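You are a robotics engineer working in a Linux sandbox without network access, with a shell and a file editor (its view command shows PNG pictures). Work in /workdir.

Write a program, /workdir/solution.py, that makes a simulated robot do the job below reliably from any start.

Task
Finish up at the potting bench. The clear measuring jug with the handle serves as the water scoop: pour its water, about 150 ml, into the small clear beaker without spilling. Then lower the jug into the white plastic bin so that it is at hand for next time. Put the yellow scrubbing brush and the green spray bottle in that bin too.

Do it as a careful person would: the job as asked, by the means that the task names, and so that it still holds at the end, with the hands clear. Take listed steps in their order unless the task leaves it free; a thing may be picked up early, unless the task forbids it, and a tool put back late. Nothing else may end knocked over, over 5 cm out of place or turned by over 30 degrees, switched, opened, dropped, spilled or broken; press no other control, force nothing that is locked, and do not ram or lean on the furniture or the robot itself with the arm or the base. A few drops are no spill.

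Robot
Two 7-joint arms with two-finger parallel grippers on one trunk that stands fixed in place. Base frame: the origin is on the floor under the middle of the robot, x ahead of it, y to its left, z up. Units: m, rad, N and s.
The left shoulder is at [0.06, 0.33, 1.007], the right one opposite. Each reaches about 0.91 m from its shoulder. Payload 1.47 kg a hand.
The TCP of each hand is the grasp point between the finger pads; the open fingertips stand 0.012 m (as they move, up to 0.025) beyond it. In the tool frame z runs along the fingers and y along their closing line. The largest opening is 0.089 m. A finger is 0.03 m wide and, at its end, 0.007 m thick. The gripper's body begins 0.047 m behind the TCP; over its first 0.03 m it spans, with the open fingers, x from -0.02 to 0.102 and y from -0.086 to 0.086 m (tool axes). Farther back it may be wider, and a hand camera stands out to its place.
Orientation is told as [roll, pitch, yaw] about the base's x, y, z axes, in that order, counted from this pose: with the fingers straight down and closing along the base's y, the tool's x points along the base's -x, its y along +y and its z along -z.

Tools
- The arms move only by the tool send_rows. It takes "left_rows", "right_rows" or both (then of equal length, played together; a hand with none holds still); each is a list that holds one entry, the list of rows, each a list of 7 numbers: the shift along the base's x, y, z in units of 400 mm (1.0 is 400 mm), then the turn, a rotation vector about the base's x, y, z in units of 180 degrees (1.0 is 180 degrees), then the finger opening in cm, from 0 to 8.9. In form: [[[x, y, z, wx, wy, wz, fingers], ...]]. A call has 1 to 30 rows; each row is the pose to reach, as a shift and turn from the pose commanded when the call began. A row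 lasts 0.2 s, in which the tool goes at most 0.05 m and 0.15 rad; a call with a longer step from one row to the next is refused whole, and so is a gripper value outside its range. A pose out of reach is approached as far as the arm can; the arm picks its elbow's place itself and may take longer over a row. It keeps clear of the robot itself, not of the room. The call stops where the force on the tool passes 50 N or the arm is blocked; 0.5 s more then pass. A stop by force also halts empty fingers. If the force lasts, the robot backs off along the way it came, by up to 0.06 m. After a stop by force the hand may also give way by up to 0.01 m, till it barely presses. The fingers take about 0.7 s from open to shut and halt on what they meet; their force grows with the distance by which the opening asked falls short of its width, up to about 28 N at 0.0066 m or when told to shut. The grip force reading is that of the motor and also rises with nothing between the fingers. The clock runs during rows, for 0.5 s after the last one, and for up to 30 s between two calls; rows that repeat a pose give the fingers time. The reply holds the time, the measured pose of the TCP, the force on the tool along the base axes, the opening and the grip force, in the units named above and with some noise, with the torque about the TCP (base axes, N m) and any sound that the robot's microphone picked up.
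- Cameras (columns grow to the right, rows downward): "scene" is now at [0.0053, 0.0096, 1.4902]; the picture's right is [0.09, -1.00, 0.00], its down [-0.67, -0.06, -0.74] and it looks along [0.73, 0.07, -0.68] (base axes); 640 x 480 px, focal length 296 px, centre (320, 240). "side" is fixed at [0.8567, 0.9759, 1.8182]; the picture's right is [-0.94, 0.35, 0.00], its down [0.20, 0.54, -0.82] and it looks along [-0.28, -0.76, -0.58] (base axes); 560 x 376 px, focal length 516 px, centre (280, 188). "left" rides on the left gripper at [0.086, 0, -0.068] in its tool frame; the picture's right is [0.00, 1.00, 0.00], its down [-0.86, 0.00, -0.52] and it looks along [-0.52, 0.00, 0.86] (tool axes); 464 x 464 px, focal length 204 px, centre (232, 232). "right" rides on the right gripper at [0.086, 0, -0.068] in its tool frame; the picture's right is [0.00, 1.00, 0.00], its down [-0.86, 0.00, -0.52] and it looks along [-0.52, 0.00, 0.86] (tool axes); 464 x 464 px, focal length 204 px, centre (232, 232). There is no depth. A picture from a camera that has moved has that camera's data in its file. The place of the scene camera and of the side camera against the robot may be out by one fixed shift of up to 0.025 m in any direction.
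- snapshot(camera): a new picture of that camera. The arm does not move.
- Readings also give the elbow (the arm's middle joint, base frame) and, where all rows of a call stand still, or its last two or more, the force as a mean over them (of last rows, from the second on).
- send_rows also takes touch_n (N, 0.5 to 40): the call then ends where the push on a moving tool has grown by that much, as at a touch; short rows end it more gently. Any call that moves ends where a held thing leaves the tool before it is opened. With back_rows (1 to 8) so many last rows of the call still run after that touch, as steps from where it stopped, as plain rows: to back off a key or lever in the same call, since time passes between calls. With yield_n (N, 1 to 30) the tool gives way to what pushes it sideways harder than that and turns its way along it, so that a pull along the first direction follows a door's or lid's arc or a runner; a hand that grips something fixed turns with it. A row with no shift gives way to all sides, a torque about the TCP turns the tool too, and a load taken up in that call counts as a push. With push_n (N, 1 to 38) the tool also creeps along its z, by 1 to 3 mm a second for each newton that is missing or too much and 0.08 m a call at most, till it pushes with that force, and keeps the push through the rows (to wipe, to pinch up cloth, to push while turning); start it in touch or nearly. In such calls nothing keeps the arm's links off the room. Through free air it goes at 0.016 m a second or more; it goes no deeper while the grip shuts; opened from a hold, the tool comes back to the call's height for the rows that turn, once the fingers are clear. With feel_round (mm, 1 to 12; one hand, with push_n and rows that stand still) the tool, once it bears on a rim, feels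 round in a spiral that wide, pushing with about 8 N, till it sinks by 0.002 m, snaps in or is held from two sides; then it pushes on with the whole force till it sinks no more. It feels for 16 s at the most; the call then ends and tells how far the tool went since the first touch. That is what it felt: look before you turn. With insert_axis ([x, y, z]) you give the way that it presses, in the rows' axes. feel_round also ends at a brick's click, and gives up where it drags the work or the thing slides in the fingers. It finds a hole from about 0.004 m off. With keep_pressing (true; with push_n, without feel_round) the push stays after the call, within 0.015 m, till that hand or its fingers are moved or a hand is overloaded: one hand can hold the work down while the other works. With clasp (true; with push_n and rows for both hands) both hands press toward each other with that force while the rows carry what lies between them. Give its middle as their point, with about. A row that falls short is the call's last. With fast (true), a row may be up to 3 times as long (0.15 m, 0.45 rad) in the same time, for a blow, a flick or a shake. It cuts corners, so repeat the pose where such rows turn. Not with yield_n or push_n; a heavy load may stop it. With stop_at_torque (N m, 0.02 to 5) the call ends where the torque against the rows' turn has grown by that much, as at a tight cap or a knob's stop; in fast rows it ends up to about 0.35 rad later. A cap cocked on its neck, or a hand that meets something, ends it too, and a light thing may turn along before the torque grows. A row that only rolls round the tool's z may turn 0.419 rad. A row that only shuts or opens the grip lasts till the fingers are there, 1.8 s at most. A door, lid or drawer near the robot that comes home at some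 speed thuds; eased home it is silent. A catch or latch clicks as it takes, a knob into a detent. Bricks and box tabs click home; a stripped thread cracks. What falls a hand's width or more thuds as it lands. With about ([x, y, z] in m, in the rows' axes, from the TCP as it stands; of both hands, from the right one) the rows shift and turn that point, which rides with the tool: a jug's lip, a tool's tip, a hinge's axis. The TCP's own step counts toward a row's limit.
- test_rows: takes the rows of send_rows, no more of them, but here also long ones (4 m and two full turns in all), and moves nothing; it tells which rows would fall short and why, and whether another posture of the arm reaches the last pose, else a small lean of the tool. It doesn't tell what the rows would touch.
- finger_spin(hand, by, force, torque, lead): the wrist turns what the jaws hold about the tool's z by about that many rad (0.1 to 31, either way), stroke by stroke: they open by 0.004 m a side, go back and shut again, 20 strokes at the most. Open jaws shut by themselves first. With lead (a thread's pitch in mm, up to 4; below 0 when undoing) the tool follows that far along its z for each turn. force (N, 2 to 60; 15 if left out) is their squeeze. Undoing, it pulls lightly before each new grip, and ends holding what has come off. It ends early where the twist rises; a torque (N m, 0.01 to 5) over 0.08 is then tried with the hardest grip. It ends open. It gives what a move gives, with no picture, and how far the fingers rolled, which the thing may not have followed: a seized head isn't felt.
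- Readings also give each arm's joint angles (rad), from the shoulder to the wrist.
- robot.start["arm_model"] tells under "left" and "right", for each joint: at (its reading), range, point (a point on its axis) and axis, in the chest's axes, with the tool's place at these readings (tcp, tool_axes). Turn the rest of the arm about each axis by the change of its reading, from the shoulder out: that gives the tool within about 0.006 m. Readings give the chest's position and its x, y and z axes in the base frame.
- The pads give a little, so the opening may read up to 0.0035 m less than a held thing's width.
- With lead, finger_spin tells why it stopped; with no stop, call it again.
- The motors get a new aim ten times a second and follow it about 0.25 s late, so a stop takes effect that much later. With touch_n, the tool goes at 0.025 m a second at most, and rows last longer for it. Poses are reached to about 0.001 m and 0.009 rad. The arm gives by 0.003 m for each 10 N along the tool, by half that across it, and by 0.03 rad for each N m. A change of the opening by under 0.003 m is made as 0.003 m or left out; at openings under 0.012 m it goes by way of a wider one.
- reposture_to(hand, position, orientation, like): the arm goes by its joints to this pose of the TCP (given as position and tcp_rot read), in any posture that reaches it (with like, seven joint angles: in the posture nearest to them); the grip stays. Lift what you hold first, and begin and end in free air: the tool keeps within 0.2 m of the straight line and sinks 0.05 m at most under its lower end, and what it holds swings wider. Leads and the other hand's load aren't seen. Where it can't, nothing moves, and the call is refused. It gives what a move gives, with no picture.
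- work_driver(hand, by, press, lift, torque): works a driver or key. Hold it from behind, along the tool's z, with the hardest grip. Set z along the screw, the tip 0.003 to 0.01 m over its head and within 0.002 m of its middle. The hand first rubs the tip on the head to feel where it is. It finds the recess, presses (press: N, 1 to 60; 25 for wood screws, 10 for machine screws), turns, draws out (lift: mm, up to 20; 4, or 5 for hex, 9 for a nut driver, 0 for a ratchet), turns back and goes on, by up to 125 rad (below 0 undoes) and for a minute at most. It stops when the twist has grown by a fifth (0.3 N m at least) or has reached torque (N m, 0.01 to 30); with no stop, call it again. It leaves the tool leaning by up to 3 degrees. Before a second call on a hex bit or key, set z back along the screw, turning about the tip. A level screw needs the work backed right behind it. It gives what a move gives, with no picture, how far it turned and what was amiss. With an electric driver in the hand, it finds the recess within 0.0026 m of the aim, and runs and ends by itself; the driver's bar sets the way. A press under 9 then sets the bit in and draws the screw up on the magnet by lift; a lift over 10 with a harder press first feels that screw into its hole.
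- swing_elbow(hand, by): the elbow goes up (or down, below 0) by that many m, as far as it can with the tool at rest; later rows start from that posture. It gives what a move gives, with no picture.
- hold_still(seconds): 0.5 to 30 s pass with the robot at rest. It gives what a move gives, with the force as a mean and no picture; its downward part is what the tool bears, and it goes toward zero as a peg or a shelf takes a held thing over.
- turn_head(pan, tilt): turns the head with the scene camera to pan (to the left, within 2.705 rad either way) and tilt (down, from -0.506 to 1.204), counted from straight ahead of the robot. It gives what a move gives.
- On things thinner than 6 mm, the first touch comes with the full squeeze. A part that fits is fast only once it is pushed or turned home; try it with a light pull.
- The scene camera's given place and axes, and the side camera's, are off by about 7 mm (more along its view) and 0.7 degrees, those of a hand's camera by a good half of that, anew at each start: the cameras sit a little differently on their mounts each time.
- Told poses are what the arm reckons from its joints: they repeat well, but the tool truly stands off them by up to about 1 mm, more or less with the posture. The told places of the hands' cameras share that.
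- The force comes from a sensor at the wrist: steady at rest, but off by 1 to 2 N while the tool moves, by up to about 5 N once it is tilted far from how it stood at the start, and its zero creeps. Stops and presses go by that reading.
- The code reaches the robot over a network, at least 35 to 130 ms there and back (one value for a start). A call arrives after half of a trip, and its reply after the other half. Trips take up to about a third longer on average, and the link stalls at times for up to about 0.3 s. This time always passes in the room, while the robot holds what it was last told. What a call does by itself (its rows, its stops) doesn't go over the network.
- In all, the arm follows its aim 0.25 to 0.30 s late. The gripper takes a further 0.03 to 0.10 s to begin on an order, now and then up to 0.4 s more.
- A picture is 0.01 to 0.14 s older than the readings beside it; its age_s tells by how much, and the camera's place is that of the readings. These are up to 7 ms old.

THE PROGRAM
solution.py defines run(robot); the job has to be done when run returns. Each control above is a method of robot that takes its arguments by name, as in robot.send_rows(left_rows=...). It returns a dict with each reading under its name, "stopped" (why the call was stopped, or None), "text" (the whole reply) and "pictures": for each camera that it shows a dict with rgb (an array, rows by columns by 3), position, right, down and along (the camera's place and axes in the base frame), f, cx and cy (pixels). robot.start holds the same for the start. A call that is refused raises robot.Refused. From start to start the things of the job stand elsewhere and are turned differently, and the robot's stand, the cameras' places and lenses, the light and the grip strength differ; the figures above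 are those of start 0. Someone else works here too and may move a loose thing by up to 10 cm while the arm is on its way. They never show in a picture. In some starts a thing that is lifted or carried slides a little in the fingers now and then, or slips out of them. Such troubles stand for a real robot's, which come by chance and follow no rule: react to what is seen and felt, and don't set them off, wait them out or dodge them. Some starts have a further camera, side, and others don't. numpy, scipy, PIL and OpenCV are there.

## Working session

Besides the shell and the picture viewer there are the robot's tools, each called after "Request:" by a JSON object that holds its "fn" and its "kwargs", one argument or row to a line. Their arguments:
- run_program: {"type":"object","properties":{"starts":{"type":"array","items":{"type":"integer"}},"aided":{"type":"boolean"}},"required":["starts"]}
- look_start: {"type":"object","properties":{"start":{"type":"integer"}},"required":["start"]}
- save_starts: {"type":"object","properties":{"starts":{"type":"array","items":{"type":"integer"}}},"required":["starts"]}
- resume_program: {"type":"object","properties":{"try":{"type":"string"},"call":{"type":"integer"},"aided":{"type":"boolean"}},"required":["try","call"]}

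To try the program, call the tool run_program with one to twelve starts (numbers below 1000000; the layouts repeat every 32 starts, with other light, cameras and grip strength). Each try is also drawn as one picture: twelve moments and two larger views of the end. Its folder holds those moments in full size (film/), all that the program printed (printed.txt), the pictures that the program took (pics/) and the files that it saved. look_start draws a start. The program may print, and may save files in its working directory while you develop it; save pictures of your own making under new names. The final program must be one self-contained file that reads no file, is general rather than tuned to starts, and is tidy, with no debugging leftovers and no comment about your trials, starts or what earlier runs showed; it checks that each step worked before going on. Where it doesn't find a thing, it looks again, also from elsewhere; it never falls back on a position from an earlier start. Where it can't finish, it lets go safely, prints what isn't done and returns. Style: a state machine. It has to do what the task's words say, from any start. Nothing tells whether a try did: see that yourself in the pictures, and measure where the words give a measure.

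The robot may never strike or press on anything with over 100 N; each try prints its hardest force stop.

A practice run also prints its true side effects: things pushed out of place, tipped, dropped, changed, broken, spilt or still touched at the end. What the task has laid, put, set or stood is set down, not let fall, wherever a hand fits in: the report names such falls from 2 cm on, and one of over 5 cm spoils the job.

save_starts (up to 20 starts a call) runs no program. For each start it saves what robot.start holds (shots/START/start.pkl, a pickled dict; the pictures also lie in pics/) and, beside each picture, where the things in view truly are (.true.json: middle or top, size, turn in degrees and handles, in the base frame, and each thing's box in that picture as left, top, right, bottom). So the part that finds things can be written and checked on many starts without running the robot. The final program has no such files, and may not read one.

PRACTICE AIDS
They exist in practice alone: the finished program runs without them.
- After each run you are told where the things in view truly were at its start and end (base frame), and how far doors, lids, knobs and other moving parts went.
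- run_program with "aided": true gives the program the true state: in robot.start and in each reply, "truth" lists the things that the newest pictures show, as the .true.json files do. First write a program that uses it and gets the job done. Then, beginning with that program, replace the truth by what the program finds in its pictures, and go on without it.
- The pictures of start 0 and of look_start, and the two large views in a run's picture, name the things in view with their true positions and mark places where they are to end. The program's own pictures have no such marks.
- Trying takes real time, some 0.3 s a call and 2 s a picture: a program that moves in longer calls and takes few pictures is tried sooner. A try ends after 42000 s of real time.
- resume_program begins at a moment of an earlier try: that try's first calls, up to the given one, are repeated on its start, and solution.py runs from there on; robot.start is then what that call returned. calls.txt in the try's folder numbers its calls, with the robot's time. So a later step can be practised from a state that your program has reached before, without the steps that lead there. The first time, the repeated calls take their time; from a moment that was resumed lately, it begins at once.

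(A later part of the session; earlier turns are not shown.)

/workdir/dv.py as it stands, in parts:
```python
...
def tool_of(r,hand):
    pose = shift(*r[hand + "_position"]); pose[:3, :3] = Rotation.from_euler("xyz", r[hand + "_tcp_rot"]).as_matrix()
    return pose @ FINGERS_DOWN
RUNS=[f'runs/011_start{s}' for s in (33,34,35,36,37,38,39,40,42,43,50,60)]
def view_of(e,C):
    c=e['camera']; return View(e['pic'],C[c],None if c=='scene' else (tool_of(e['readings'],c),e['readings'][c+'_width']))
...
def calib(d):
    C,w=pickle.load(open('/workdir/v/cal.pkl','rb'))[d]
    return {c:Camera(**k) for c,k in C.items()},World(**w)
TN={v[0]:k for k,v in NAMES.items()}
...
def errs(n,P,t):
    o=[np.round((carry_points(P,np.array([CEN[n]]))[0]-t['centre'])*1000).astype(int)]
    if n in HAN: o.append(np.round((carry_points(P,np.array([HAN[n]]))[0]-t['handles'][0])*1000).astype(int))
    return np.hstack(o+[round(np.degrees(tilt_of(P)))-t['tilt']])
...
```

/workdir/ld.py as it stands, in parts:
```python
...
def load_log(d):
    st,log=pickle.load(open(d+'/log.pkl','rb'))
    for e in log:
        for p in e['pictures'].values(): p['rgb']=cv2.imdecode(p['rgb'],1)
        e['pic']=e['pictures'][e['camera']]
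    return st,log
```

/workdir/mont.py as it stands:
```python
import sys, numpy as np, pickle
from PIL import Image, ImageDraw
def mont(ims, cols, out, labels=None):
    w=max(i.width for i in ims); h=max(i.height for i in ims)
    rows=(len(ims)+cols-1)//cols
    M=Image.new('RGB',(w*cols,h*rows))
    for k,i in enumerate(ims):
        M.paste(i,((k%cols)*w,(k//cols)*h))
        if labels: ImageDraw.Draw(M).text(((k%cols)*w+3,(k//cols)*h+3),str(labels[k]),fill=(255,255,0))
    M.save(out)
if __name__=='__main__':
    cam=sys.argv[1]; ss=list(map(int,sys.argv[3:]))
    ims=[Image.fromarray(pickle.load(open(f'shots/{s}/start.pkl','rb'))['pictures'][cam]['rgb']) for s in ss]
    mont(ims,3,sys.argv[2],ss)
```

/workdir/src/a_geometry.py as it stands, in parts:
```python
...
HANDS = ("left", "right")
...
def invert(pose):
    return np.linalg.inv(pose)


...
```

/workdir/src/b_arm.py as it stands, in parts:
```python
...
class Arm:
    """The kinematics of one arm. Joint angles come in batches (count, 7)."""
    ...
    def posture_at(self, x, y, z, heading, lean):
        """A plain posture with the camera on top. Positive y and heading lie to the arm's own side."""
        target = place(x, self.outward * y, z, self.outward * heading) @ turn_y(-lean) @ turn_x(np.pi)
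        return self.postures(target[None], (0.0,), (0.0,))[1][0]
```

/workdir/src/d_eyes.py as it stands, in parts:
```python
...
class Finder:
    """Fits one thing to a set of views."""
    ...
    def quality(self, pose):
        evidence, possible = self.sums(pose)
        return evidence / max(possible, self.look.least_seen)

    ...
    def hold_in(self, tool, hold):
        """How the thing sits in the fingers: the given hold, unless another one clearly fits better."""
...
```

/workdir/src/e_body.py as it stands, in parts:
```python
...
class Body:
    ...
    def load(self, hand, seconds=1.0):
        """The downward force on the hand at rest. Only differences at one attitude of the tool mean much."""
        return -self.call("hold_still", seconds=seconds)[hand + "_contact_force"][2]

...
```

```bash
cd /workdir && cat src/e_body.py src/f_job.py src/d_eyes_aided.py src/z_record.py
```

```text
# ---------------------------------------------------------------- driving the robot

class Trouble(Exception):
    """A step did not go as it should."""


class Body:
    """The robot's controls, with the latest readings."""

    def __init__(self, robot):
        self.robot = robot
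        self.readings = dict(robot.start)
        self.arms = {hand: Arm(robot.start, hand) for hand in HANDS}
        self.fingers = {hand: self.width(hand) for hand in HANDS}     # the opening last asked for

    def call(self, control, **arguments):
        try:
            reply = getattr(self.robot, control)(**arguments)
        except self.robot.Refused as refusal:
            raise Trouble(f"{control} was refused: {refusal}") from refusal
        self.readings.update(reply)
        return reply

    def tool(self, hand):
        pose = shift(*self.readings[hand + "_position"])
        pose[:3, :3] = Rotation.from_euler("xyz", self.readings[hand + "_tcp_rot"]).as_matrix()
        return pose @ FINGERS_DOWN

    def joints(self, hand):
        return np.array(self.readings[hand + "_joint angles"])

    def width(self, hand):
        return self.readings[hand + "_width"]

    def load(self, hand, seconds=1.0):
        """The downward force on the hand at rest. Only differences at one attitude of the tool mean much."""
        return -self.call("hold_still", seconds=seconds)[hand + "_contact_force"][2]

    def send(self, hand, poses, **options):
        """One call that leads through the poses, a row for each. Returns why it stopped, if it did."""
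        move, spin = difference(self.tool(hand), np.array(poses))
        rows = np.c_[move / 0.4, spin / np.pi, np.full(len(poses), min(100 * self.fingers[hand], 8.9))]
        return self.call("send_rows", **{hand + "_rows": [rows.tolist()]}, **options)["stopped"]

    def rows_to(self, hand, route, pace, twist):
        poses, start = [], self.tool(hand)
        for end in route:
            move, spin = difference(start, end)
            count = int(max(length(move) / pace, length(spin) / twist)) + 1
            poses += [advance(start, move * k / count, spin * k / count) for k in range(1, count + 1)]
            start = end
        return poses

    def follow(self, hand, route, pace=0.03, twist=0.1, **options):
        """Moves in straight lines through the route's poses. Pace (m) and twist (rad) are the steps of a row."""
        poses = self.rows_to(hand, route, pace, twist)
        for part in np.array_split(poses, -(-len(poses) // 29)):
            stopped = self.send(hand, self.rows_to(hand, part[:1], 0.045, 0.14)[-2:] + list(part[1:]), **options)
            if not stopped and has_moved(self.tool(hand), part[-1], 0.004, 0.04):
                stopped = self.send(hand, self.rows_to(hand, part[-1:], pace / 2, twist / 2)[:30], **options)
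            if stopped:
                raise Trouble(f"the {hand} hand was stopped: {stopped}")
            if has_moved(self.tool(hand), part[-1], 0.012, 0.08):
                raise Trouble(f"the {hand} hand fell short")

    def lower_to_touch(self, hand, depth):
        """Goes straight down, gently, until something bears the load. Returns whether it did."""
        poses = self.rows_to(hand, [shift(z=-depth) @ self.tool(hand)], 0.002, 0.1)
        return any(self.send(hand, part, touch_n=3.5) for part in np.array_split(poses, -(-len(poses) // 30)))

    def set_fingers(self, hand, opening):
        self.fingers[hand] = opening
        self.send(hand, [self.tool(hand)])
        self.call("hold_still", seconds=0.5)
        return self.width(hand)

    def swing(self, hand, joints):
        """Goes to a posture by the joints."""
        tool = self.arms[hand].forward(joints[None])[0][0]
        angles = Rotation.from_matrix((tool @ invert(FINGERS_DOWN))[:3, :3]).as_euler("xyz")
        reply = self.call("reposture_to", hand=hand, position=tool[:3, 3].tolist(), orientation=angles.tolist(),
                          like=joints.tolist())
        if reply["stopped"]:
            raise Trouble(f"the {hand} arm was stopped: {reply['stopped']}")

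    def picture(self, camera):
        return self.call("snapshot", camera=camera)["pictures"][camera]


# ---------------------------------------------------------------- the job

STOW_ORDER = ("jug", "brush", "bottle")
MOST_GRIPS = 6          # for one thing
MOST_TROUBLES = 25
REGRIP_COST = 8.0


def other(hand):
    return HANDS[hand == "left"]


@dataclass
class Errand:
    """What one hand is about to do with one thing."""
    name: str
    hand: str
    grip: Grip
    hover: np.ndarray               # the posture from which it comes
    spot: np.ndarray = None         # where on the bench to set it down for a new grip
    hold: np.ndarray = None         # the tool's pose in the thing's frame, while it is held


class Job:
    """The state machine. Each state is a method that does one step, checks it, and returns the next state."""

    def __init__(self, robot):
        self.body = Body(robot)
        self.eyes = Eyes(self.body)
        arms = self.body.arms
        self.lookout = {hand: arms[hand].posture_at(0.33, 0.30, 1.29, -0.25, 0.85) for hand in HANDS}
        self.parked = {hand: arms[hand].posture_at(0.30, 0.58, 1.28, -0.55, 0.9) for hand in HANDS}
        self.world = None
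        self.errand = None
        self.poured = False
        self.grips_taken = dict.fromkeys(STOW_ORDER, 0)
        self.given_up = {}

    def run(self):
        state, troubles = self.begin, 0
        while state:
            print(f"{self.body.readings['time_s']:.0f} s: {state.__name__}")
            try:
                state = state()
            except Trouble as trouble:
                print("  trouble:", trouble)
                troubles += 1
                state = self.recover if troubles < 8 else None

    # ---- helpers

    def planner(self, hand, name=None, world=None, other_joints=None):
        rest = self.parked[other(hand)] if other_joints is None else other_joints
        return Planner(self.body.arms[hand], world or self.world, self.body.arms[other(hand)].solids(rest), name)

    def swing_to(self, hand, joints, name=None):
        """Takes an empty hand to a posture, by a clear way."""
        now = self.body.joints(hand)
        if np.abs(now - joints).max() < 0.15:
            return
        planner = self.planner(hand, name, other_joints=self.body.joints(other(hand)))
        way = planner.swings(now, joints[None])[0]
        if way is None:
            print('  no clear swing')
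            way = [planner.raised(now), joints]
        for posture in way:
            self.body.swing(hand, posture)

    def held_plans(self):
        errand = self.errand
        return Plans(cost=np.zeros(1), choice=np.zeros(1, int), joints=self.body.joints(errand.hand)[None],
                     grip=errand.hold[None], way_out=errand.grip.way_out[None])

    def ways_to_stow(self, name, hand, world):
        planner = self.planner(hand, name, world)
        return planner, planner.stows(planner.takes(grips_for(name), self.lookout[hand], 8))

    def later_ways(self, name):
        """The ways to stow the things that come after this one, each by the hand nearer to it."""
        names = [later for later in STOW_ORDER[STOW_ORDER.index(name) + 1:] if not self.world.in_bin(later)]
        world = replace(self.world, things={key: pose for key, pose in self.world.things.items() if key != name})
        return [self.ways_to_stow(later, HANDS[int(world.things[later][1, 3] < 0)], world) for later in names]

    def ways_on(self, name, hand, world):
        """The grips, and the ways in which this hand can do all that is next for the thing, best first."""
        planner = self.planner(hand, name, world)
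        if name == "jug" and not self.poured:
            grips = pouring_grips()
            pours = planner.pours(planner.takes(grips, self.lookout[hand]))
            pours = pours.best(8, pours.choice)
            pours.pour_number = np.arange(len(pours))
            stows = planner.stows(pours)
            costs = pours.cost + REGRIP_COST
            if len(stows):
                np.minimum.at(costs, stows.pour_number, stows.cost)
            pours.cost = costs
            return grips, pours.best(len(pours))
        return grips_for(name), self.ways_to_stow(name, hand, world)[1]

    def way_to_regrip(self, name, plans_of):
        """A way to set the thing down on the bench so that one of the hands can go on with it."""
        options = []
        for hand, taker in itertools.product(plans_of, HANDS):
            handy = (0.48, 0.13 * self.body.arms[taker].outward)
            ways = self.planner(hand, name).shifts(plans_of[hand], handy)
            if len(ways):
                ways = ways.best(8, np.round(yaw_of(ways.goal) / rad(60)))
                options += [(ways.cost[k] + 0.5 * k, hand, taker, ways[k:k + 1]) for k in range(len(ways))]
        best = (np.inf, None, None)
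        for cost, hand, taker, way in sorted(options, key=lambda option: option[0]):
            if cost + 4 > best[0]:
                break
            onward = self.ways_on(name, taker, self.world.moved(name, way.goal[0]))[1]
            if len(onward) and cost + onward.cost.min() < best[0]:
                best = (cost + onward.cost.min(), hand, way)
        return best

    def look_at(self, name):
        """Finds a standing thing anew from the working hand. Returns how it stood before."""
        before = self.world.things[name]
        now = self.eyes.refine(name, self.eyes.look(self.errand.hand), self.world)
        if now is None:
            raise Trouble(f"the {SHAPES[name].label} is not where it was")
        self.world = self.world.moved(name, now)
        return before, now

    def check_hold(self):
        """Checks that the thing is still in the fingers, and measures how it sits there."""
        errand, body = self.errand, self.body
        if abs(body.width(errand.hand) - errand.grip.width) > 0.005:
            print('   width', body.width(errand.hand))
            if body.width(errand.hand) < 0.002:
                raise Trouble(f"the {SHAPES[errand.name].label} is no longer in the fingers")
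        view = self.eyes.look(errand.hand)
        errand.hold = self.eyes.in_hand(errand.name, view, body.tool(errand.hand), errand.hold)
        return view

    # ---- states

    def begin(self):
        self.body.call("turn_head", pan=0.0, tilt=0.72)
        for hand in HANDS:
            self.body.swing(hand, self.lookout[hand])
        return self.survey

    def survey(self):
        self.errand = None
        if self.world:
            for hand in sorted(HANDS, key=lambda h: -self.body.tool(h)[0, 3]):
                self.swing_to(hand, self.lookout[hand])
        views = [self.eyes.look(camera) for camera in ("scene", *HANDS)]
        self.world = self.eyes.survey(views, self.world)
        return self.choose

    def choose(self):
        todo = [name for name in STOW_ORDER if not self.world.in_bin(name) and name not in self.given_up]
        if not todo:
            return self.finish
        name = todo[0]
        if self.eyes.raw[name]['tilt'] > 10:
            self.given_up[name] = "fallen"
            return self.choose
        options = []
        for hand in HANDS:
            grips, ways = self.ways_on(name, hand, self.world)
            if len(ways):
                if name != "jug" or self.poured:
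                    alone = ways.cost.min()
                    ways = leave_room(name, ways, self.later_ways(name))
                    ways.cost += alone - ways.cost[0]
                options.append((ways.cost[0], Errand(name, hand, grips[ways.choice[0]], ways.hover[0])))
        if min([cost for cost, _ in options], default=np.inf) > REGRIP_COST + 6:
            grips = grips_for(name)
            takes = {hand: self.planner(hand, name).takes(grips, self.lookout[hand], 10) for hand in HANDS}
            cost, hand, way = self.way_to_regrip(name, takes)
            if way:
                options.append((cost + 4, Errand(name, hand, grips[way.choice[0]], way.hover[0], way.goal[0])))
        print('  ', name, [(round(c, 1), e.hand, e.spot is not None) for c, e in options])
        if not options or self.grips_taken[name] >= MOST_GRIPS:
            self.given_up[name] = "out of reach"
            return self.choose
        self.errand = min(options, key=lambda option: option[0])[1]
        return self.approach

    def approach(self):
        errand, body = self.errand, self.body
        self.swing_to(other(errand.hand), self.parked[other(errand.hand)])
        self.swing_to(errand.hand, errand.hover)
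        body.set_fingers(errand.hand, errand.grip.opening)
        planned = self.world.things[errand.name]
        for distance in (CLOSE_BY, None):
            _, now = self.look_at(errand.name)
            if has_moved(planned, now, 0.025, rad(15)):
                print('   MOVED', errand.name, distance)
                self.back_away()
                return self.survey
            if distance:
                body.follow(errand.hand, [now @ errand.grip.backed_off(distance)], pace=0.02)
        return self.take

    def back_away(self):
        errand, body = self.errand, self.body
        tool = body.tool(errand.hand)
        direction = (tool @ invert(errand.grip.tool))[:3, :3] @ errand.grip.way_out
        body.follow(errand.hand, [shift(*direction * 0.05) @ tool], pace=0.02)

    def take(self):
        errand, body = self.errand, self.body
        pose = self.world.things[errand.name]
        self.grips_taken[errand.name] += 1
        body.follow(errand.hand, [pose @ errand.grip.backed_off(CLOSE_BY)], pace=0.015)
        body.follow(errand.hand, [pose @ errand.grip.tool], pace=0.005, touch_n=4)
        empty = body.load(errand.hand)
        width = body.set_fingers(errand.hand, 0.0)
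        print('   width', width, errand.grip.width, body.readings[errand.hand + '_grasp_force'], body.readings[errand.hand + '_contact_force'])
        errand.hold = errand.grip.tool
        self.check_hold()
        body.follow(errand.hand, [shift(z=0.03) @ body.tool(errand.hand)], pace=0.008)
        print('   weight', body.load(errand.hand) - empty)
        self.check_hold()
        return self.bring_to_beaker if errand.name == "jug" and not self.poured and errand.spot is None else self.bring

    def bring_to_beaker(self):
        errand, body = self.errand, self.body
        planner = self.planner(errand.hand, "jug")
        pours = planner.pours(self.held_plans(), 8)
        if not len(pours):
            print('   no pour')
            return self.bring
        pours.pour_number = np.arange(len(pours))
        stows, costs = planner.stows(pours), pours.cost + REGRIP_COST
        if len(stows):
            np.minimum.at(costs, stows.pour_number, stows.cost)
        self.pour_plan = pours[np.argmin(costs, keepdims=True)]
        print('   pour plan', self.pour_plan.cost, costs.min(), np.degrees(self.pour_plan.heading), self.pour_plan.height, self.pour_plan.extra)
        body.follow(errand.hand, self.pour_plan.route[0], pace=0.02, twist=0.08)
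        return self.pour

    def pour(self):
        errand, body, plan = self.errand, self.body, self.pour_plan
        planned = self.world.things["beaker"]

        def tip(degrees, twist):
            route = pouring_pose(self.world.things["beaker"], plan.heading[0], plan.extra[0], rad(degrees))
            body.follow(errand.hand, route @ errand.hold, pace=0.012, twist=twist)

        full = body.load(errand.hand)
        self.eyes.look('scene'); self.eyes.look(other(errand.hand))
        self.tipped = tip
        for degrees, twist in (([30, 45], 0.05), ([52, 62], 0.025), ([75], 0.008), ([78, 88], 0.0085), ([100], 0.02)):
            if degrees[0] < 70:
                view = self.check_hold()
                now = self.eyes.refine("beaker", view, self.world)
                self.world = self.world.moved("beaker", now)
                if length((now - planned)[:2, 3]) > 0.02:
                    print('   MOVED beaker', degrees)
                    if degrees[0] > 30:
                        tip([45, 20], 0.06)
                    return self.bring_to_beaker
            tip(degrees, twist)
        body.call("hold_still", seconds=1.5)
        tip([78, 62, 45, 20], 0.08)
        print('   poured', full - body.load(errand.hand))
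        self.check_hold()
        self.poured = True
        return self.bring

    def bring(self):
        errand, body = self.errand, self.body
        planner = self.planner(errand.hand, errand.name)
        ways = []
        if errand.spot is not None:
            ways = planner.sets_down(self.held_plans(), errand.spot[None], [0.0], (LOW_CARRY, HIGH_CARRY), (0.0,))
        elif errand.name != "jug" or self.poured:
            ways = planner.stows(self.held_plans())
            if len(ways):
                ways = leave_room(errand.name, ways, self.later_ways(errand.name))
                print('   stow cost', ways.cost[0])
        if not len(ways):
            ways = self.way_to_regrip(errand.name, {errand.hand: self.held_plans()})[2]
            if ways is None:
                raise Trouble("no way on")
        self.goal = ways.goal[0]
        body.follow(errand.hand, ways.route[0, :4], pace=0.025)
        self.check_hold()
        self.eyes.look('scene'); self.eyes.look(other(errand.hand))
        before, now = self.look_at("bin")
        if has_moved(before, now, 0.01, rad(4)):
            print('   MOVED bin')
            return self.bring
        body.follow(errand.hand, ways.route[0, 4:5], pace=0.015)
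        return self.set_down

    def set_down(self):
        errand, body = self.errand, self.body
        self.check_hold()
        body.follow(errand.hand, [shift(z=0.015) @ self.goal @ errand.hold], pace=0.008)
        touched = body.lower_to_touch(errand.hand, 0.03)
        print('   touch', touched, body.readings['stopped'], (body.tool(errand.hand) @ invert(errand.hold))[2, 3], body.readings[errand.hand + '_contact_force'])
        self.world = self.world.moved(errand.name, self.goal)
        body.set_fingers(errand.hand, errand.grip.opening)
        errand.hold = None
        body.follow(errand.hand, [self.goal @ errand.grip.backed_off(HOVER)], pace=0.02)
        self.eyes.look(errand.hand)
        return self.survey

    def recover(self):
        errand, body = self.errand, self.body
        if errand is None:
            return self.survey
        self.eyes.look(errand.hand); self.eyes.look('scene'); self.eyes.look(other(errand.hand))
        print('   ', body.width(errand.hand), self.eyes.raw[errand.name])
        if errand.hold is not None and body.width(errand.hand) > 0.002:
            self.check_hold()
            self.world = self.eyes.survey([], self.world)
            return self.bring_to_beaker if errand.name == "jug" and not self.poured and errand.spot is None else self.bring
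        errand.hold = None
        body.set_fingers(errand.hand, errand.grip.opening)
        self.back_away()
        self.back_away()
        self.eyes.look(errand.hand)
        return self.survey

    def finish(self):
        print('given up', self.given_up)
        return None


def run(robot):
    Job(robot).run()
NAMES={'measuring jug':('jug',-0.015),'lab beaker':('beaker',0.002),'linen basket':('bin',0),'bench brush':('brush',0),'plant mister':('bottle',0.0075)}
class Eyes:
    def __init__(self, body):
        self.body=body; self.known={}; self.raw={}
    def look(self,camera):
        p=self.body.picture(camera); self.seen=set()
        for t in self.body.readings['truth']:
            if t['name'] in NAMES:
                n,dx=NAMES[t['name']]
                e=getattr(self.body,'job').errand
                if n in self.raw and not (e and e.name==n and e.hold is not None) and length(np.subtract(t['centre'],self.raw[n]['centre']))>0.006:
                    print('   TRUTH CHANGED',n,self.raw[n]['centre'],self.raw[n]['yaw'],'->',t['centre'],t['yaw'],t['tilt'],'at',self.body.readings['time_s'])
                self.raw[n]=t; self.seen.add(n)
                self.known[n]=place(t['centre'][0],t['centre'][1],t['foot_top_z'][0],rad(t['yaw']))@shift(dx,0,0)
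        return p
    def survey(self, views, world):
        th=dict(self.known)
        for n,t in self.raw.items():
            if t['tilt']>5: print('TILTED',t)
        if world is not None: return replace(world,things=th)
        v=views[0]; xs=np.arange(0.2,0.5,0.002); P=np.stack(np.broadcast_arrays(xs[:,None],np.linspace(-0.4,0.4,41)[None],0.9),-1)
        v=views[1]; d=P-v['position']; z=d@v['along']; uv=np.stack([v['cx']+v['f']*(d@v['right'])/z,v['cy']+v['f']*(d@v['down'])/z],-1).astype(np.float32)
        c=cv2.remap(v['rgb'],uv[...,0],uv[...,1],cv2.INTER_LINEAR).astype(float)+1
        red=np.quantile(np.log(c[...,0]/c[...,2]),0.8,axis=1)
        front=xs[np.argmax(red>(np.median(red[-30:])+np.median(red[:30]))/2)]
        print('   front',front)
        return World(front,-0.6,th,[box_solid((front+0.15,0.46,0.9),(front+0.45,0.75,0.94))])
    def refine(self,name,view,world):
        return self.known[name]
    def in_hand(self,name,view,tool,grip):
        t=self.raw[name]; exp=tool@invert(grip); dx=[v[1] for v in NAMES.values() if v[0]==name][0]
        c=carry_points(exp,np.array([[-dx,0,{'jug':.0725,'brush':.042,'bottle':.1125}[name]]]))[0]
        off=t['centre']-c
        print('   in hand',name,name in self.seen,'off',np.round(off,3),'yaw',round(np.degrees(wrap(rad(t['yaw'])-yaw_of(exp)))),'tilt',t['tilt'],round(np.degrees(tilt_of(exp))),'w',self.body.width(self.body.job.errand.hand))
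        if length(off)>0.004: return invert(shift(*off)@exp)@tool
        return grip


_run = run
def run(robot):
    import pickle, inspect
    log=[]; calls=[]
    class Spy:
        start=robot.start; Refused=robot.Refused
        def __getattr__(s,n):
            f=getattr(robot,n)
            def g(**k):
                r=f(**k)
                tags=[fr.function for fr in inspect.stack(0)[1:10]]
                calls.append(dict(name=n,args=k,tags=tags,reply={a:b for a,b in r.items() if a not in('pictures',)}))
                if n=='snapshot':
                    e=job.errand
                    pics={c:{**p,'rgb':cv2.imencode('.png',p['rgb'])[1]} for c,p in r['pictures'].items()}
                    log.append(dict(call=len(calls),tags=tags,camera=k['camera'],pictures=pics,truth=r.get('truth'),readings={a:b for a,b in job.body.readings.items() if a not in('pictures','truth','text','arm_model')},
                        errand=e and dict(name=e.name,hand=e.hand,hold=e.hold,grip=e.grip.tool),world=job.world and dict(vars(job.world))))
                return r
            return g
    job=Job(Spy()); job.body.job=job
    try: job.run()
    finally:
        pickle.dump((robot.start,log),open('log.pkl','wb')); pickle.dump(calls,open('calls.pkl','wb'))
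```

```bash
cd /workdir && cat dv.py; echo ------; cat e6.py; echo ------; cat ld.py; echo -----; cat offline.py; echo -----; cat trace.py; echo ----; cat seq.py; ls runs
```

```text
from offline import *
from ld import *
from PIL import Image
from mont import mont
exec(open('/workdir/src/d_eyes.py').read())
def tool_of(r,hand):
    pose = shift(*r[hand + "_position"]); pose[:3, :3] = Rotation.from_euler("xyz", r[hand + "_tcp_rot"]).as_matrix()
    return pose @ FINGERS_DOWN
RUNS=[f'runs/011_start{s}' for s in (33,34,35,36,37,38,39,40,42,43,50,60)]
def view_of(e,C):
    c=e['camera']; return View(e['pic'],C[c],None if c=='scene' else (tool_of(e['readings'],c),e['readings'][c+'_width']))
def cams(st,log):
    C={c:Camera() for c in ('scene',)+HANDS}
    for c in C:
        v=view_of([e for e in log if e['camera']==c][0],C); C[c].wood=v.wood
        if c!='scene': C[c].offset=mount_offset([v,View(st['pictures'][c],C[c],(tool_of(st,c),st[c+'_width']))])
    return C
def err(name,P,T):
    if P is None: return 'None'
    d=(P-T)[:2,3]*1000; y=np.degrees(wrap(yaw_of(P)-yaw_of(T)))
    if name=='bin': y=(y+90)%180-90
    return ','.join(f'{v:.0f}' for v in ([*d] if name=='beaker' else [*d,y]))
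def all_truth(es):
    th={}
    for e in es: th.update(true_things(e['truth']))
    return th
def first_survey(V,show=None):
    w=World(*find_bench(V[1:]),{},[])
    for n in SHAPES:
        F=Finder(n,V[1:],w); P=F.anywhere(False)
        if P is not None: w=w.moved(n,P)
        if show: print(n[:3],err(n,P,show[n]),'' if P is None else f'q{F.quality(P):.2f}',end=' | ')
    V[0].camera.offset=scene_offset(V[0],w)
    for n in SHAPES:
        F=Finder(n,V,w); P=F.near(w.things[n]) if n in w.things else F.anywhere(False)
        if P is not None: w=w.moved(n,P)
    return replace(w,clutter=find_clutter(V[1:],w))
def calib(d):
    C,w=pickle.load(open('/workdir/v/cal.pkl','rb'))[d]
    return {c:Camera(**k) for c,k in C.items()},World(**w)
TN={v[0]:k for k,v in NAMES.items()}
CEN={'jug':(0.015,0,0.0725),'brush':(0,0,0.042),'bottle':(-0.0075,0,0.1125),'bin':(0,0,.05),'beaker':(0,0,.0475)}; HAN={'jug':(0.0955,0,0.08),'brush':(-0.0098,0,0.075)}
def errs(n,P,t):
    o=[np.round((carry_points(P,np.array([CEN[n]]))[0]-t['centre'])*1000).astype(int)]
    if n in HAN: o.append(np.round((carry_points(P,np.array([HAN[n]]))[0]-t['handles'][0])*1000).astype(int))
    return np.hstack(o+[round(np.degrees(tilt_of(P)))-t['tilt']])
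def short(n,P,truth):
    t=[t for t in truth if t['name']==TN[n]]
    if P is None: return 'None'
    if not t: return '?'
    a=errs(n,P,t[0]); return f'{np.abs(a[:-1]).max()}/{a[-1]}'
------
from e1 import *
import sys
TN={v[0]:k for k,v in NAMES.items()}
CEN={'jug':(0.015,0,0.0725),'brush':(0,0,0.042),'bottle':(-0.0075,0,0.1125)}; HAN={'jug':(0.0955,0,0.08),'brush':(-0.0098,0,0.075)}
def errs(n,P,t):
    o=[np.round((carry_points(P,np.array([CEN[n]]))[0]-t['centre'])*1000).astype(int)]
    if n in HAN: o.append(np.round((carry_points(P,np.array([HAN[n]]))[0]-t['handles'][0])*1000).astype(int))
    return np.hstack(o+[round(np.degrees(tilt_of(P)))-t['tilt']])
if __name__=='__main__':
  name=sys.argv[1]
  for d in RUNS:
    st,log=load_log(d); C=cams(st,log); hold=None; out=[]
    for i,e in enumerate(log):
        E=e['errand']
        if not E or E['hold'] is None: hold=None; continue
        if E['name']!=name or e['tags'][3]!='check_hold': continue
        if hold is None: hold=E['grip']
        tool=tool_of(e['readings'],E['hand']); V=[view_of(e,C)]; t0=time.time()
        if len(sys.argv)>2 and i+2<len(log) and log[i+1]['camera']=='scene' and e['tags'][4]=='bring': V.append(view_of(log[i+2],C))
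        t=[t for t in e['truth'] if t['name']==TN[name]]
        if not t: continue
        hold,q=measure_hold(name,V,tool,hold)
        a,b=errs(name,tool@invert(E['grip']),t[0]),errs(name,tool@invert(hold),t[0])
        out.append(f"{i}{e['tags'][4][:2]} {np.abs(a[:-1]).max()}/{a[-1]}>{np.abs(b[:-1]).max()}/{b[-1]} q{q[0]/q[1]:.2f}")
    print(d[-2:],' | '.join(out),round(time.time()-t0,1))
------
import pickle, cv2, numpy as np, glob
def load_log(d):
    st,log=pickle.load(open(d+'/log.pkl','rb'))
    for e in log:
        for p in e['pictures'].values(): p['rgb']=cv2.imdecode(p['rgb'],1)
        e['pic']=e['pictures'][e['camera']]
    return st,log
-----
import pickle, json, glob, time, sys
exec(''.join(open(f'/workdir/src/{f}.py').read() for f in ('a_geometry','b_arm','c_plan')))
np.set_printoptions(precision=2,suppress=True,linewidth=200)
NAMES={'measuring jug':('jug',-0.015),'lab beaker':('beaker',0.002),'linen basket':('bin',0),'bench brush':('brush',0),'plant mister':('bottle',0.0075)}
def true_things(lst):
    out={}
    for t in lst:
        if t['name'] in NAMES:
            n,dx=NAMES[t['name']]; out[n]=place(t['centre'][0],t['centre'][1],t.get('foot_top_z',[BENCH])[0],rad(t['yaw']))@shift(dx,0,0)
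    return out
def load(s):
    st=pickle.load(open(f'/workdir/shots/{s}/start.pkl','rb')); th={}
    for f in glob.glob(f'/workdir/shots/{s}/pics/*.true.json'): th.update(true_things(json.load(open(f))['things']))
    return st,th
-----
import pickle,sys
d=sys.argv[1]; a,b=int(sys.argv[2]),int(sys.argv[3]); h=sys.argv[4] if len(sys.argv)>4 else 'left'
calls=pickle.load(open(f'runs/{d}/calls.pkl','rb'))
for i,c in enumerate(calls[a-1:b],a):
    r=c['reply']; st=[t for t in c['tags'] if t not in('call','send','g','run','picture','look')][:2]
    if c['name']=='snapshot': print(i,'snap',c['args']['camera'],st); continue
    print(i,c['name'],st,r['time_s'],r[h+'_position'],'w',r[h+'_width'],'g',r[h+'_grasp_force'],'F',r.get(h+'_mean force',r[h+'_contact_force']),'M',r[h+'_moment'],(r['stopped'] or '')[:70])
----
from ld import *
from mont import mont
from PIL import Image
import sys
st,log=load_log(f'runs/{sys.argv[1]}'); name=sys.argv[2]
ims=[];lab=[]
for i,e in enumerate(log):
    if e['errand'] and e['errand']['name'] in name and e['camera']==e['errand']['hand']:
        ims.append(Image.fromarray(e['pic']['rgb'])); lab.append(f"{i} {[t for t in e['tags'] if t not in ('call','picture','look','g')][:2]}")
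mont(ims[:int(sys.argv[3]) if len(sys.argv)>3 else 16],4,'v/a.png',lab)
003_start7
004_start18
005_start17
006_start24
007_start15
008_start24
009_start0
009_start18
010_start0
011_start33
011_start34
011_start35
011_start36
011_start37
011_start38
011_start39
011_start40
011_start42
011_start43
011_start50
011_start60
```

```bash
cd /workdir && cat e2.py; cat > e6.py <<'EOF'
from dv import *
import sys
name=sys.argv[1]
for d in RUNS[int(sys.argv[2])::2]:
    st,log=load_log(d); C,w0=calib(d); hold=None; out=[]
    for i,e in enumerate(log):
        E=e['errand']
        if not E or E['hold'] is None: hold=None; continue
        if E['name']!=name or e['tags'][3]!='check_hold': continue
        if hold is None: hold=E['grip']
        tool=tool_of(e['readings'],E['hand']); V=[view_of(e,C)]; t0=time.time(); many=''
        if i+2<len(log) and log[i+1]['camera']=='scene' and e['tags'][4]=='bring': V+=[view_of(log[i+1],C),view_of(log[i+2],C)]; many='*'
        if log[i-2]['camera']=='scene' and log[i-2]['tags'][3]=='pour': V+=[view_of(log[i-1],C),view_of(log[i-2],C)]; many='*'
        t=[t for t in e['truth'] if t['name']==TN[name]]
        if not t: continue
        w=replace(w0,things=e['world']['things'])
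        F=Finder(name,V,w)
        hold=F.hold_in(tool,hold)
        a,b=errs(name,tool@invert(E['grip']),t[0]),errs(name,tool@invert(hold),t[0])
        out.append(f"{i}{e['tags'][4][:2]}{many} {np.abs(a[:-1]).max()}/{a[-1]}>{np.abs(b[:-1]).max()}/{b[-1]} g{F.gain:.0f} q{F.quality(tool@invert(hold)):.2f}")
    print(d[-2:],' | '.join(out),round(time.time()-t0,1),flush=True)
EOF
export OMP_NUM_THREADS=1; (python3 e6.py jug 0 > v/o0.txt 2>&1 & python3 e6.py jug 1 > v/o1.txt 2>&1; wait); cat v/o0.txt v/o1.txt
```

```text
from dv import *
for d in RUNS:
    st,log=load_log(d); C,w0=calib(d); print(d[-2:],end=' '); t0=time.time()
    for i,e in enumerate(log):
        if e['world'] is None: continue
        w=replace(w0,things=e['world']['things']); E=e['errand']
        if E and E['hold'] is not None: w=w.moved(E['name'],tool_of(e['readings'],E['hand'])@invert(E['hold']))
        tag=e['tags'][3:5]; V=[view_of(e,C)]
        if tag==['look_at','approach']: n=E['name']
        elif tag==['look_at','bring']: n='bin'; V+=[view_of(x,C) for x in log[i-2:i]]
        elif tag==['check_hold','pour']: n='beaker'
        elif tag[0]=='set_down': n=E['name']
        else: continue
        F=Finder(n,V,w); P=F.around(shift(0.004,-0.004)@w.things[n]@turn_z(0.05))
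        print(f'{i}{n[:3]}{"*"*(tag[0]=="set_down")}',short(n,P,e['truth']),f'q{F.quality(F.near(w.things[n]) if P is None else P):.2f}',end=' | ')
    print(round(time.time()-t0))
33 5ta 3/-1>3/-1 g6 q0.57 | 6ta 2/-1>2/-1 g4 q0.56 | 9po* 11/2>11/2 g5 q0.12 | 10po 9/2>4/2 g13 q0.38 | 11po 14/4>8/4 g-20 q0.19 | 12br* 18/-7>11/-6 g2 q0.03 | 16se 18/-7>11/-7 g4 q0.08 0.2
35 5ta 1/-1>1/-1 g6 q0.40 | 6ta 1/-2>1/-2 g7 q0.40 | 9po* 1/0>1/0 g4 q0.31 | 10po 1/0>1/0 g8 q0.16 | 11po 1/1>1/1 g7 q0.18 | 12br* 18/-8>3/-1 g18 q0.25 | 16se 17/-9>3/-1 g1 q0.24 0.2
37 5ta 2/-1>2/-1 g8 q0.34 | 6ta 2/-1>2/-1 g7 q0.41 | 9po* 2/0>2/0 g4 q0.15 | 10po 2/0>2/0 g2 q0.22 | 11po 2/0>6/-3 g10 q0.47 | 12br* 2/-2>5/1 g2 q0.14 | 16se 2/-2>5/1 g0 q0.12 0.2
39 5ta 2/-1>1/0 g9 q0.77 | 6ta 2/-1>4/0 g2 q0.26 | 9po* 2/0>4/0 g5 q0.07 | 10po 12/4>2/0 g16 q0.74 | 11po 11/4>1/0 g1 q0.72 | 12br* 12/-5>2/0 g3 q0.24 | 16se 10/-5>1/0 g1 q0.34 0.2
42 5ta 1/-1>1/-1 g6 q0.45 | 6ta 1/-1>1/-1 g4 q0.44 | 7br* 2/-1>2/-1 g3 q0.38 | 11se 2/-2>2/-2 g4 q0.45 | 18ta 1/0>1/0 g6 q0.39 | 19ta 1/-2>1/-2 g5 q0.39 | 22po* 2/0>2/0 g4 q0.15 | 23po 1/0>1/0 g5 q0.13 | 24po 8/5>8/5 g4 q0.07 | 25br* 7/-6>4/-1 g9 q0.19 | 29se 7/-4>4/-1 g4 q0.08 0.2
50 5ta 2/-2>2/-2 g2 q0.32 | 6ta 2/-2>2/-2 g-2 q0.31 | 9po* 3/1>3/1 g4 q0.21 | 10po 2/1>2/1 g1 q0.23 | 11po 2/1>2/1 g4 q0.14 | 12br* 1/-3>1/-3 g1 q0.10 | 16se 1/-2>1/-2 g3 q0.11 0.2
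34 5ta 2/-2>2/-1 g9 q0.75 | 6ta 2/-2>2/-1 g1 q0.74 | 9po* 3/1>7/1 g2 q0.26 | 10po 11/5>18/7 g13 q0.44 | 11po 11/5>2/0 g9 q0.43 | 12br* 9/-6>2/0 g2 q0.20 | 16se 9/-6>2/0 g4 q0.17 0.2
36 5ta 2/-1>1/-1 g10 q0.73 | 6ta 2/-2>1/-1 g2 q0.58 | 9po* 2/0>1/0 g2 q0.24 | 10po 2/0>1/0 g2 q0.40 | 11po 2/0>1/0 g3 q0.45 | 12br* 2/-1>1/0 g3 q0.16 | 16se 3/-2>1/-1 g1 q0.15 | 23ta 3/-1>3/-1 g4 q0.11 | 24ta 2/-2>2/-2 g4 q0.08 | 25br* 2/-2>2/-2 g1 q0.10 | 29se 2/-2>2/-2 g-5 q0.11 0.2
38 5ta 2/0>2/0 g8 q0.48 | 6ta 2/-1>2/0 g10 q0.75 | 9po* 1/-1>3/-1 g4 q0.12 | 10po 2/0>2/0 g3 q0.32 | 11po 2/0>6/0 g8 q0.48 | 12br* 2/-2>6/0 g3 q0.10 | 16se 2/-2>6/0 g-1 q0.20 0.2
40 5ta 1/-1>1/-1 g-0 q0.44 | 6ta 21/-1>4/0 g63 q0.74 | 9po* 20/0>4/0 g2 q0.34 | 10po 82/16>42/6 g21 q0.36 | 11po 91/2>56/-9 g17 q0.38 0.2
43 5ta 1/0>1/0 g4 q0.30 | 6ta 1/-2>2/-1 g10 q0.61 | 9po* 2/2>3/0 g10 q0.46 | 10po 2/1>3/0 g1 q0.62 | 11po 2/2>3/1 g2 q0.67 | 12br* 3/-2>3/-1 g2 q0.26 | 16se 2/-2>3/0 g-6 q0.13 0.2
60 5ta 2/-1>5/0 g8 q0.61 | 6ta 1/-2>5/-1 g-0 q0.56 | 9po* 22/3>2/0 g20 q0.41 | 10po 19/3>2/0 g-6 q0.54 | 11po 22/3>1/0 g4 q0.51 | 12br* 29/-6>8/-2 g2 q0.05 | 16se 29/-5>8/-2 g2 q0.06 0.2
```

```bash
cd /workdir && for s in 38 35; do echo == $s; grep -n "in hand\|trouble\|weight\|s: " runs/011_start$s/printed.txt | tail -22 | cut -c1-170; done; export OMP_NUM_THREADS=1; (python3 e6.py brush 0 > v/o0.txt 2>&1 & python3 e6.py brush 1 > v/o1.txt 2>&1; wait); cat v/o0.txt v/o1.txt; (python3 e6.py bottle 0 > v/o0.txt 2>&1 & python3 e6.py bottle 1 > v/o1.txt 2>&1; wait); cat v/o0.txt v/o1.txt
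```

```text
== 38
32:124 s: take
34:   in hand brush True off [-0.     0.     0.001] yaw 0 tilt 0 0 w 0.0257
35:   weight 1.5
36:   in hand brush True off [-0.  0.  0.] yaw 0 tilt 0 0 w 0.0257
37:135 s: bring
39:   in hand brush True off [-0.001  0.     0.001] yaw 0 tilt 0 0 w 0.0257
40:144 s: set_down
41:   in hand brush True off [-0.     0.     0.001] yaw 0 tilt 0 0 w 0.0257
44:153 s: survey
45:167 s: choose
47:167 s: approach
48:181 s: take
50:   in hand bottle True off [-0.001 -0.    -0.003] yaw 0 tilt 0 0 w 0.0242
51:   weight 5.5
52:   in hand bottle True off [-0.001 -0.001 -0.002] yaw 0 tilt 0 0 w 0.0242
53:192 s: bring
55:  trouble: the left hand was stopped: stopped in row 7 (left hand): the held thing left the tool; the commanded pose is now the measured one
56:194 s: recover
58:199 s: survey
60:209 s: choose
61:209 s: choose
62:209 s: finish
== 35
32:   in hand brush True off [-0.  0. -0.] yaw 0 tilt 0 0 w 0.0256
33:   weight 1.9000000000000001
34:   in hand brush True off [-0. -0. -0.] yaw 0 tilt 0 0 w 0.0256
35:155 s: bring
37:   in hand brush True off [ 0.    -0.    -0.001] yaw 0 tilt 0 0 w 0.0256
38:165 s: set_down
39:   in hand brush True off [-0.    -0.001 -0.001] yaw 0 tilt 0 0 w 0.0256
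42:173 s: survey
43:185 s: choose
45:185 s: approach
46:202 s: take
49:   in hand bottle True off [ 0.001  0.001 -0.001] yaw 0 tilt 0 0 w 0.032
50:  trouble: the left hand was stopped: stopped in row 4 (left hand): the held thing left the tool; the commanded pose is now the measured one
51:212 s: recover
53:   in hand bottle True off [-0.001  0.001 -0.028] yaw 1 tilt 0 0 w 0.024
54:212 s: bring
56:   in hand bottle True off [ 0.001 -0.    -0.   ] yaw 1 tilt 0 0 w 0.024
57:218 s: set_down
58:   in hand bottle True off [ 0.001 -0.001 -0.001] yaw 1 tilt 0 0 w 0.024
61:228 s: survey
62:238 s: choose
63:238 s: finish
33 23ta 1/0>1/0 g1 q0.98 | 24ta 1/0>1/0 g1 q0.98 | 25br* 1/0>1/0 g1 q0.96 | 29se 1/0>1/0 g1 q0.99 0.2
35 23ta 1/0>1/0 g1 q0.98 | 24ta 0/0>0/0 g1 q0.97 | 25br* 1/0>1/0 g1 q0.98 | 29se 1/0>1/0 g1 q0.99 0.2
37 28ta 1/0>1/0 g1 q0.99 | 29ta 1/0>1/0 g1 q0.98 | 30br* 1/0>1/0 g1 q0.98 | 34se 2/-1>2/-1 g1 q0.99 0.2
39 23ta 1/0>1/0 g1 q1.00 | 24ta 1/0>1/0 g1 q1.00 | 25br* 1/0>1/0 g0 q0.97 | 29se 1/0>1/0 g1 q0.99 0.2
42 36ta 1/0>1/0 g1 q0.98 | 37ta 19/-1>6/1 g5 q0.98 | 38br* 26/-2>13/-1 g3 q0.94 | 42se 26/-4>12/-2 g1 q0.94 0.1
50 23ta 2/0>2/0 g1 q0.98 | 24ta 1/0>1/0 g2 q0.97 | 25br* 1/-1>1/-1 g1 q0.98 | 29se 1/0>1/0 g1 q0.99 0.1
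34 28ta 1/0>1/0 g1 q0.99 | 29ta 1/0>1/0 g1 q0.99 | 30br* 8/0>8/0 g1 q0.96 | 34se 11/-1>11/-1 g1 q0.95 0.2
36 36ta 1/0>1/0 g1 q1.00 | 37ta 1/1>1/1 g1 q1.00 | 38br* 0/-1>0/-1 g1 q0.98 | 42se 0/-1>0/-1 g1 q0.99 0.2
38 23ta 1/0>1/0 g1 q1.00 | 24ta 1/0>1/0 g1 q0.99 | 25br* 1/0>1/0 g1 q0.98 | 29se 1/0>1/0 g1 q1.00 0.2
40 21ta 1/0>1/0 g1 q1.00 | 22ta 0/0>0/0 g1 q1.00 | 23br* 1/0>1/0 g0 q0.98 | 27se 1/0>1/0 g1 q0.99 0.2
43 23ta 1/0>1/0 g2 q0.99 | 24ta 1/0>1/0 g1 q1.00 | 25br* 1/0>1/0 g1 q0.99 | 29se 1/0>1/0 g1 q0.99 0.1
60 23ta 0/0>0/0 g0 q0.99 | 24ta 1/0>1/0 g0 q0.99 | 25br* 5/-1>5/-1 g1 q0.97 | 29se 5/-1>5/-1 g0 q0.98 0.1
33 36ta 3/-1>2/5 g8 q0.77 | 37ta 3/-1>3/5 g0 q0.75 | 38br* 2/-1>2/5 g1 q0.72 | 42se 3/-1>3/5 g0 q0.36 0.3
35 36ta 1/0>1/0 g3 q0.82 | 40re 28/0>3/1 g21 q0.89 | 41br* 28/0>1/1 g1 q0.78 | 45se 30/0>2/1 g2 q0.46 0.2
37  0.3
39 36ta 1/-1>1/-1 g0 q0.95 | 37ta 2/-1>2/-1 g0 q0.95 | 38br* 1/0>1/0 g1 q0.84 | 42se 4/-3>4/-3 g0 q0.54 0.2
42 49ta 1/0>1/0 g0 q0.90 | 50ta 0/0>0/0 g-0 q0.89 | 51br* 3/-2>3/-2 g2 q0.83 | 55se 3/-2>9/0 g21 q-0.47 0.2
50 36ta 3/-1>3/-1 g2 q0.58 | 37ta 3/-1>3/-1 g2 q0.46 | 38br* 4/-1>4/-1 g2 q0.49 | 42se 3/-1>3/-1 g2 q0.11 0.3
34 41ta 1/0>1/0 g0 q0.96 | 42ta 0/0>0/0 g-0 q0.96 | 43br* 5/-5>11/-1 g11 q0.80 | 47se 7/-4>19/2 g11 q0.62 0.2
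36 49ta 1/0>1/0 g0 q0.92 | 50ta 0/0>0/0 g-0 q0.92 | 51br* 1/0>1/0 g1 q0.63 | 55se 0/0>21/5 g11 q0.48 0.2
38 36ta 3/0>3/0 g1 q0.96 | 37ta 2/0>2/0 g1 q0.95 0.2
40 34ta 5/-1>6/7 g9 q0.76 | 35ta 5/0>6/8 g1 q0.73 | 36br* 3/0>5/8 g1 q0.60 | 40se 3/0>5/8 g1 q0.32 0.3
43 36ta 1/0>1/0 g3 q0.72 | 37ta 1/0>1/0 g2 q0.72 | 38br* 1/-1>4/1 g4 q0.76 | 42se 1/0>4/1 g1 q0.61 0.3
60 36ta 1/0>1/0 g1 q0.96 | 37ta 1/0>1/0 g0 q0.96 | 38br* 6/-4>6/-4 g2 q0.78 | 42se 5/-4>5/-3 g7 q0.61 0.2
```

```bash
cd /workdir && cat > t2.py <<'EOF'
from dv import *
for d in RUNS:
    st,log=load_log(d)
    calls=pickle.load(open(d+'/calls.pkl','rb'))
    print(d[-2:],[ (np.round(st[h+'_joint angles'],1), np.round(st[h+'_position'],2)) for h in HANDS])
    for l in open(d+'/printed.txt'):
        if 'refused' in l: print('    ',l[:400])
arms={h:Arm(st,h) for h in HANDS}
for h in HANDS: print(arms[h].posture_at(0.33, 0.30, 1.29, -0.25, 0.85), arms[h].posture_at(0.30, 0.58, 1.28, -0.55, 0.9)); print(np.array(st['arm_model'][h]['range']).T)
EOF
python3 t2.py; sed -n 1,30p runs/011_start36/printed.txt | cut -c1-150; sed -n 1,12p runs/011_start38/calls.txt | cut -c1-250
```

```text
33 [(array([ 0.8, -0.2, -0.2,  1.4, -0.1,  2. , -2.6]), array([0.36, 0.16, 1.26])), (array([ 1.3, -0.4, -0.5,  1.5, -0.2,  2. , -2.4]), array([ 0.34, -0.19,  1.25]))]
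34 [(array([ 1.2, -0.5, -0.5,  1.6, -0.2,  1.9, -2.4]), array([0.34, 0.19, 1.23])), (array([ 1. , -0.7, -0.5,  1.7, -0.3,  2. , -2.7]), array([ 0.33, -0.33,  1.23]))]
35 [(array([ 0.7, -0.2,  0.1,  1.3,  0. ,  2. , -2.4]), array([0.31, 0.07, 1.26])), (array([ 1.3, -0.5, -0.5,  1.6, -0.3,  2. , -2.4]), array([ 0.33, -0.21,  1.26]))]
36 [(array([ 0.8, -0.3, -0.2,  1.6, -0.1,  1.9, -2.6]), array([0.36, 0.16, 1.23])), (array([ 1.1, -0.3, -0.4,  1.6, -0.1,  1.8, -2.4]), array([ 0.37, -0.14,  1.21]))]
37 [(array([ 0.6,  0.4,  0.2,  0.8, -0.1,  2. , -2.4]), array([0.46, 0.02, 1.23])), (array([ 1. , -0.5, -0.2,  1.4, -0.1,  2.2, -2.4]), array([ 0.25, -0.2 ,  1.31]))]
38 [(array([ 0.7, -0.1,  0.1,  1.2,  0. ,  2.1, -2.4]), array([0.31, 0.09, 1.29])), (array([ 1. , -0.3, -0.3,  1.6, -0.1,  1.8, -2.5]), array([ 0.37, -0.13,  1.21]))]
       trouble: reposture_to was refused: it found no way there; nothing moved

39 [(array([-0.9, -0.3,  0.1,  1.4,  0. ,  2.1,  2.3]), array([0.27, 0.53, 1.28])), (array([ 0.7, -0.2,  0. ,  1.3,  0. ,  2. , -2.4]), array([ 0.31, -0.1 ,  1.28]))]
       trouble: reposture_to was refused: it found no way there; nothing moved

40 [(array([ 0.9, -0.3, -0.1,  1.4, -0. ,  2.1, -2.4]), array([0.29, 0.14, 1.29])), (array([ 0.7, -0.3,  0. ,  1.5,  0. ,  2. , -2.4]), array([ 0.3 , -0.11,  1.26]))]
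42 [(array([ 0.7, -0.1,  0.1,  1.2,  0. ,  2.1, -2.4]), array([0.31, 0.09, 1.3 ])), (array([ 1.2, -0.6, -0.5,  1.7, -0.3,  2. , -2.4]), array([ 0.33, -0.22,  1.23]))]
43 [(array([-0.8, -0.4,  0.1,  1.5,  0. ,  2. ,  2.4]), array([0.28, 0.53, 1.27])), (array([ 1.3, -0.4, -0.5,  1.6, -0.2,  1.9, -2.4]), array([ 0.35, -0.17,  1.24]))]
       trouble: reposture_to was refused: it found no way there; nothing moved

50 [(array([ 0.9, -0.3, -0.3,  1.6, -0.1,  1.8, -2.5]), array([0.37, 0.13, 1.21])), (array([ 1.2, -0.4, -0.5,  1.5, -0.2,  2. , -2.4]), array([ 0.35, -0.18,  1.25]))]
60 [(array([ 0.8, -0.3, -0.1,  1.4, -0. ,  2.1, -2.4]), array([0.28, 0.16, 1.3 ])), (array([ 1.2, -0.4, -0.5,  1.6, -0.2,  1.9, -2.4]), array([ 0.35, -0.17,  1.24]))]
[-0.03 -1.11 -0.01  2.25  0.22  1.19 -0.29] [-0.85 -0.34 -0.42  1.71  0.78  1.87 -1.58]
[[-3.05 -2.02 -3.05 -0.05 -3.05 -1.66 -3.05]
 [ 3.05  2.06  3.05  3.16  3.05  3.11  3.05]]
[-0.03 -1.11 -0.01  2.25  0.22  1.19 -0.29] [-0.85 -0.34 -0.42  1.71  0.78  1.87 -1.58]
[[-3.05 -2.02 -3.05 -0.05 -3.05 -1.66 -3.05]
 [ 3.05  2.06  3.05  3.16  3.05  3.11  3.05]]
0 s: begin
14 s: survey
   front 0.3960000000000002
14 s: choose
   jug [(np.float64(6.7), 'left', False)]
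14 s: approach
32 s: take
   width 0.008 0.007 27.4 [-1.1, 0.5, 0.4]
   in hand jug True off [-0.001  0.001  0.001] yaw 1 tilt 1 0 w 0.008
   weight 3.2
   in hand jug True off [-0.     0.     0.002] yaw 1 tilt 2 0 w 0.0076
43 s: bring_to_beaker
   pour plan [2.94336484] 5.084249283817435 [45.] [0.045] [0.]
48 s: pour
   in hand jug True off [-0.002  0.     0.002] yaw 1 tilt 20 20 w 0.0076
   in hand jug True off [-0.002 -0.001  0.001] yaw 0 tilt 45 45 w 0.0076
   poured 1.5999999999999999
   in hand jug True off [-0.002 -0.     0.002] yaw 1 tilt 20 20 w 0.0076
79 s: bring
   stow cost 7.068074758194099
   in hand jug True off [-0.001 -0.     0.002] yaw 0 tilt 1 0 w 0.0076
92 s: set_down
   in hand jug True off [-0.001 -0.     0.003] yaw 0 tilt 2 0 w 0.0076
   touch True stopped in row 12 (left hand): the force on the tool changed by as much as was asked; the commanded pose now lies on the row's line, as 
   TRUTH CHANGED jug [0.649, -0.102, 1.014] 91.0 -> [0.65, -0.103, 0.976] 91.0 0 at 100.3
100 s: survey
111 s: choose
   jug [(np.float64(3.0), 'left', False), (np.float64(2.9), 'right', False)]
111 s: approach
148 s: take
1 1.1 s turn_head
2 1.2 s snapshot
3 1.3 s snapshot
4 1.4 s snapshot
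5 7.4 s reposture_to
6 9.1 s reposture_to
7 10.7 s send_rows
8 11.7 s hold_still
9 11.8 s snapshot
10 13.2 s send_rows
11 13.2 s snapshot
12 14.0 s send_rows
```

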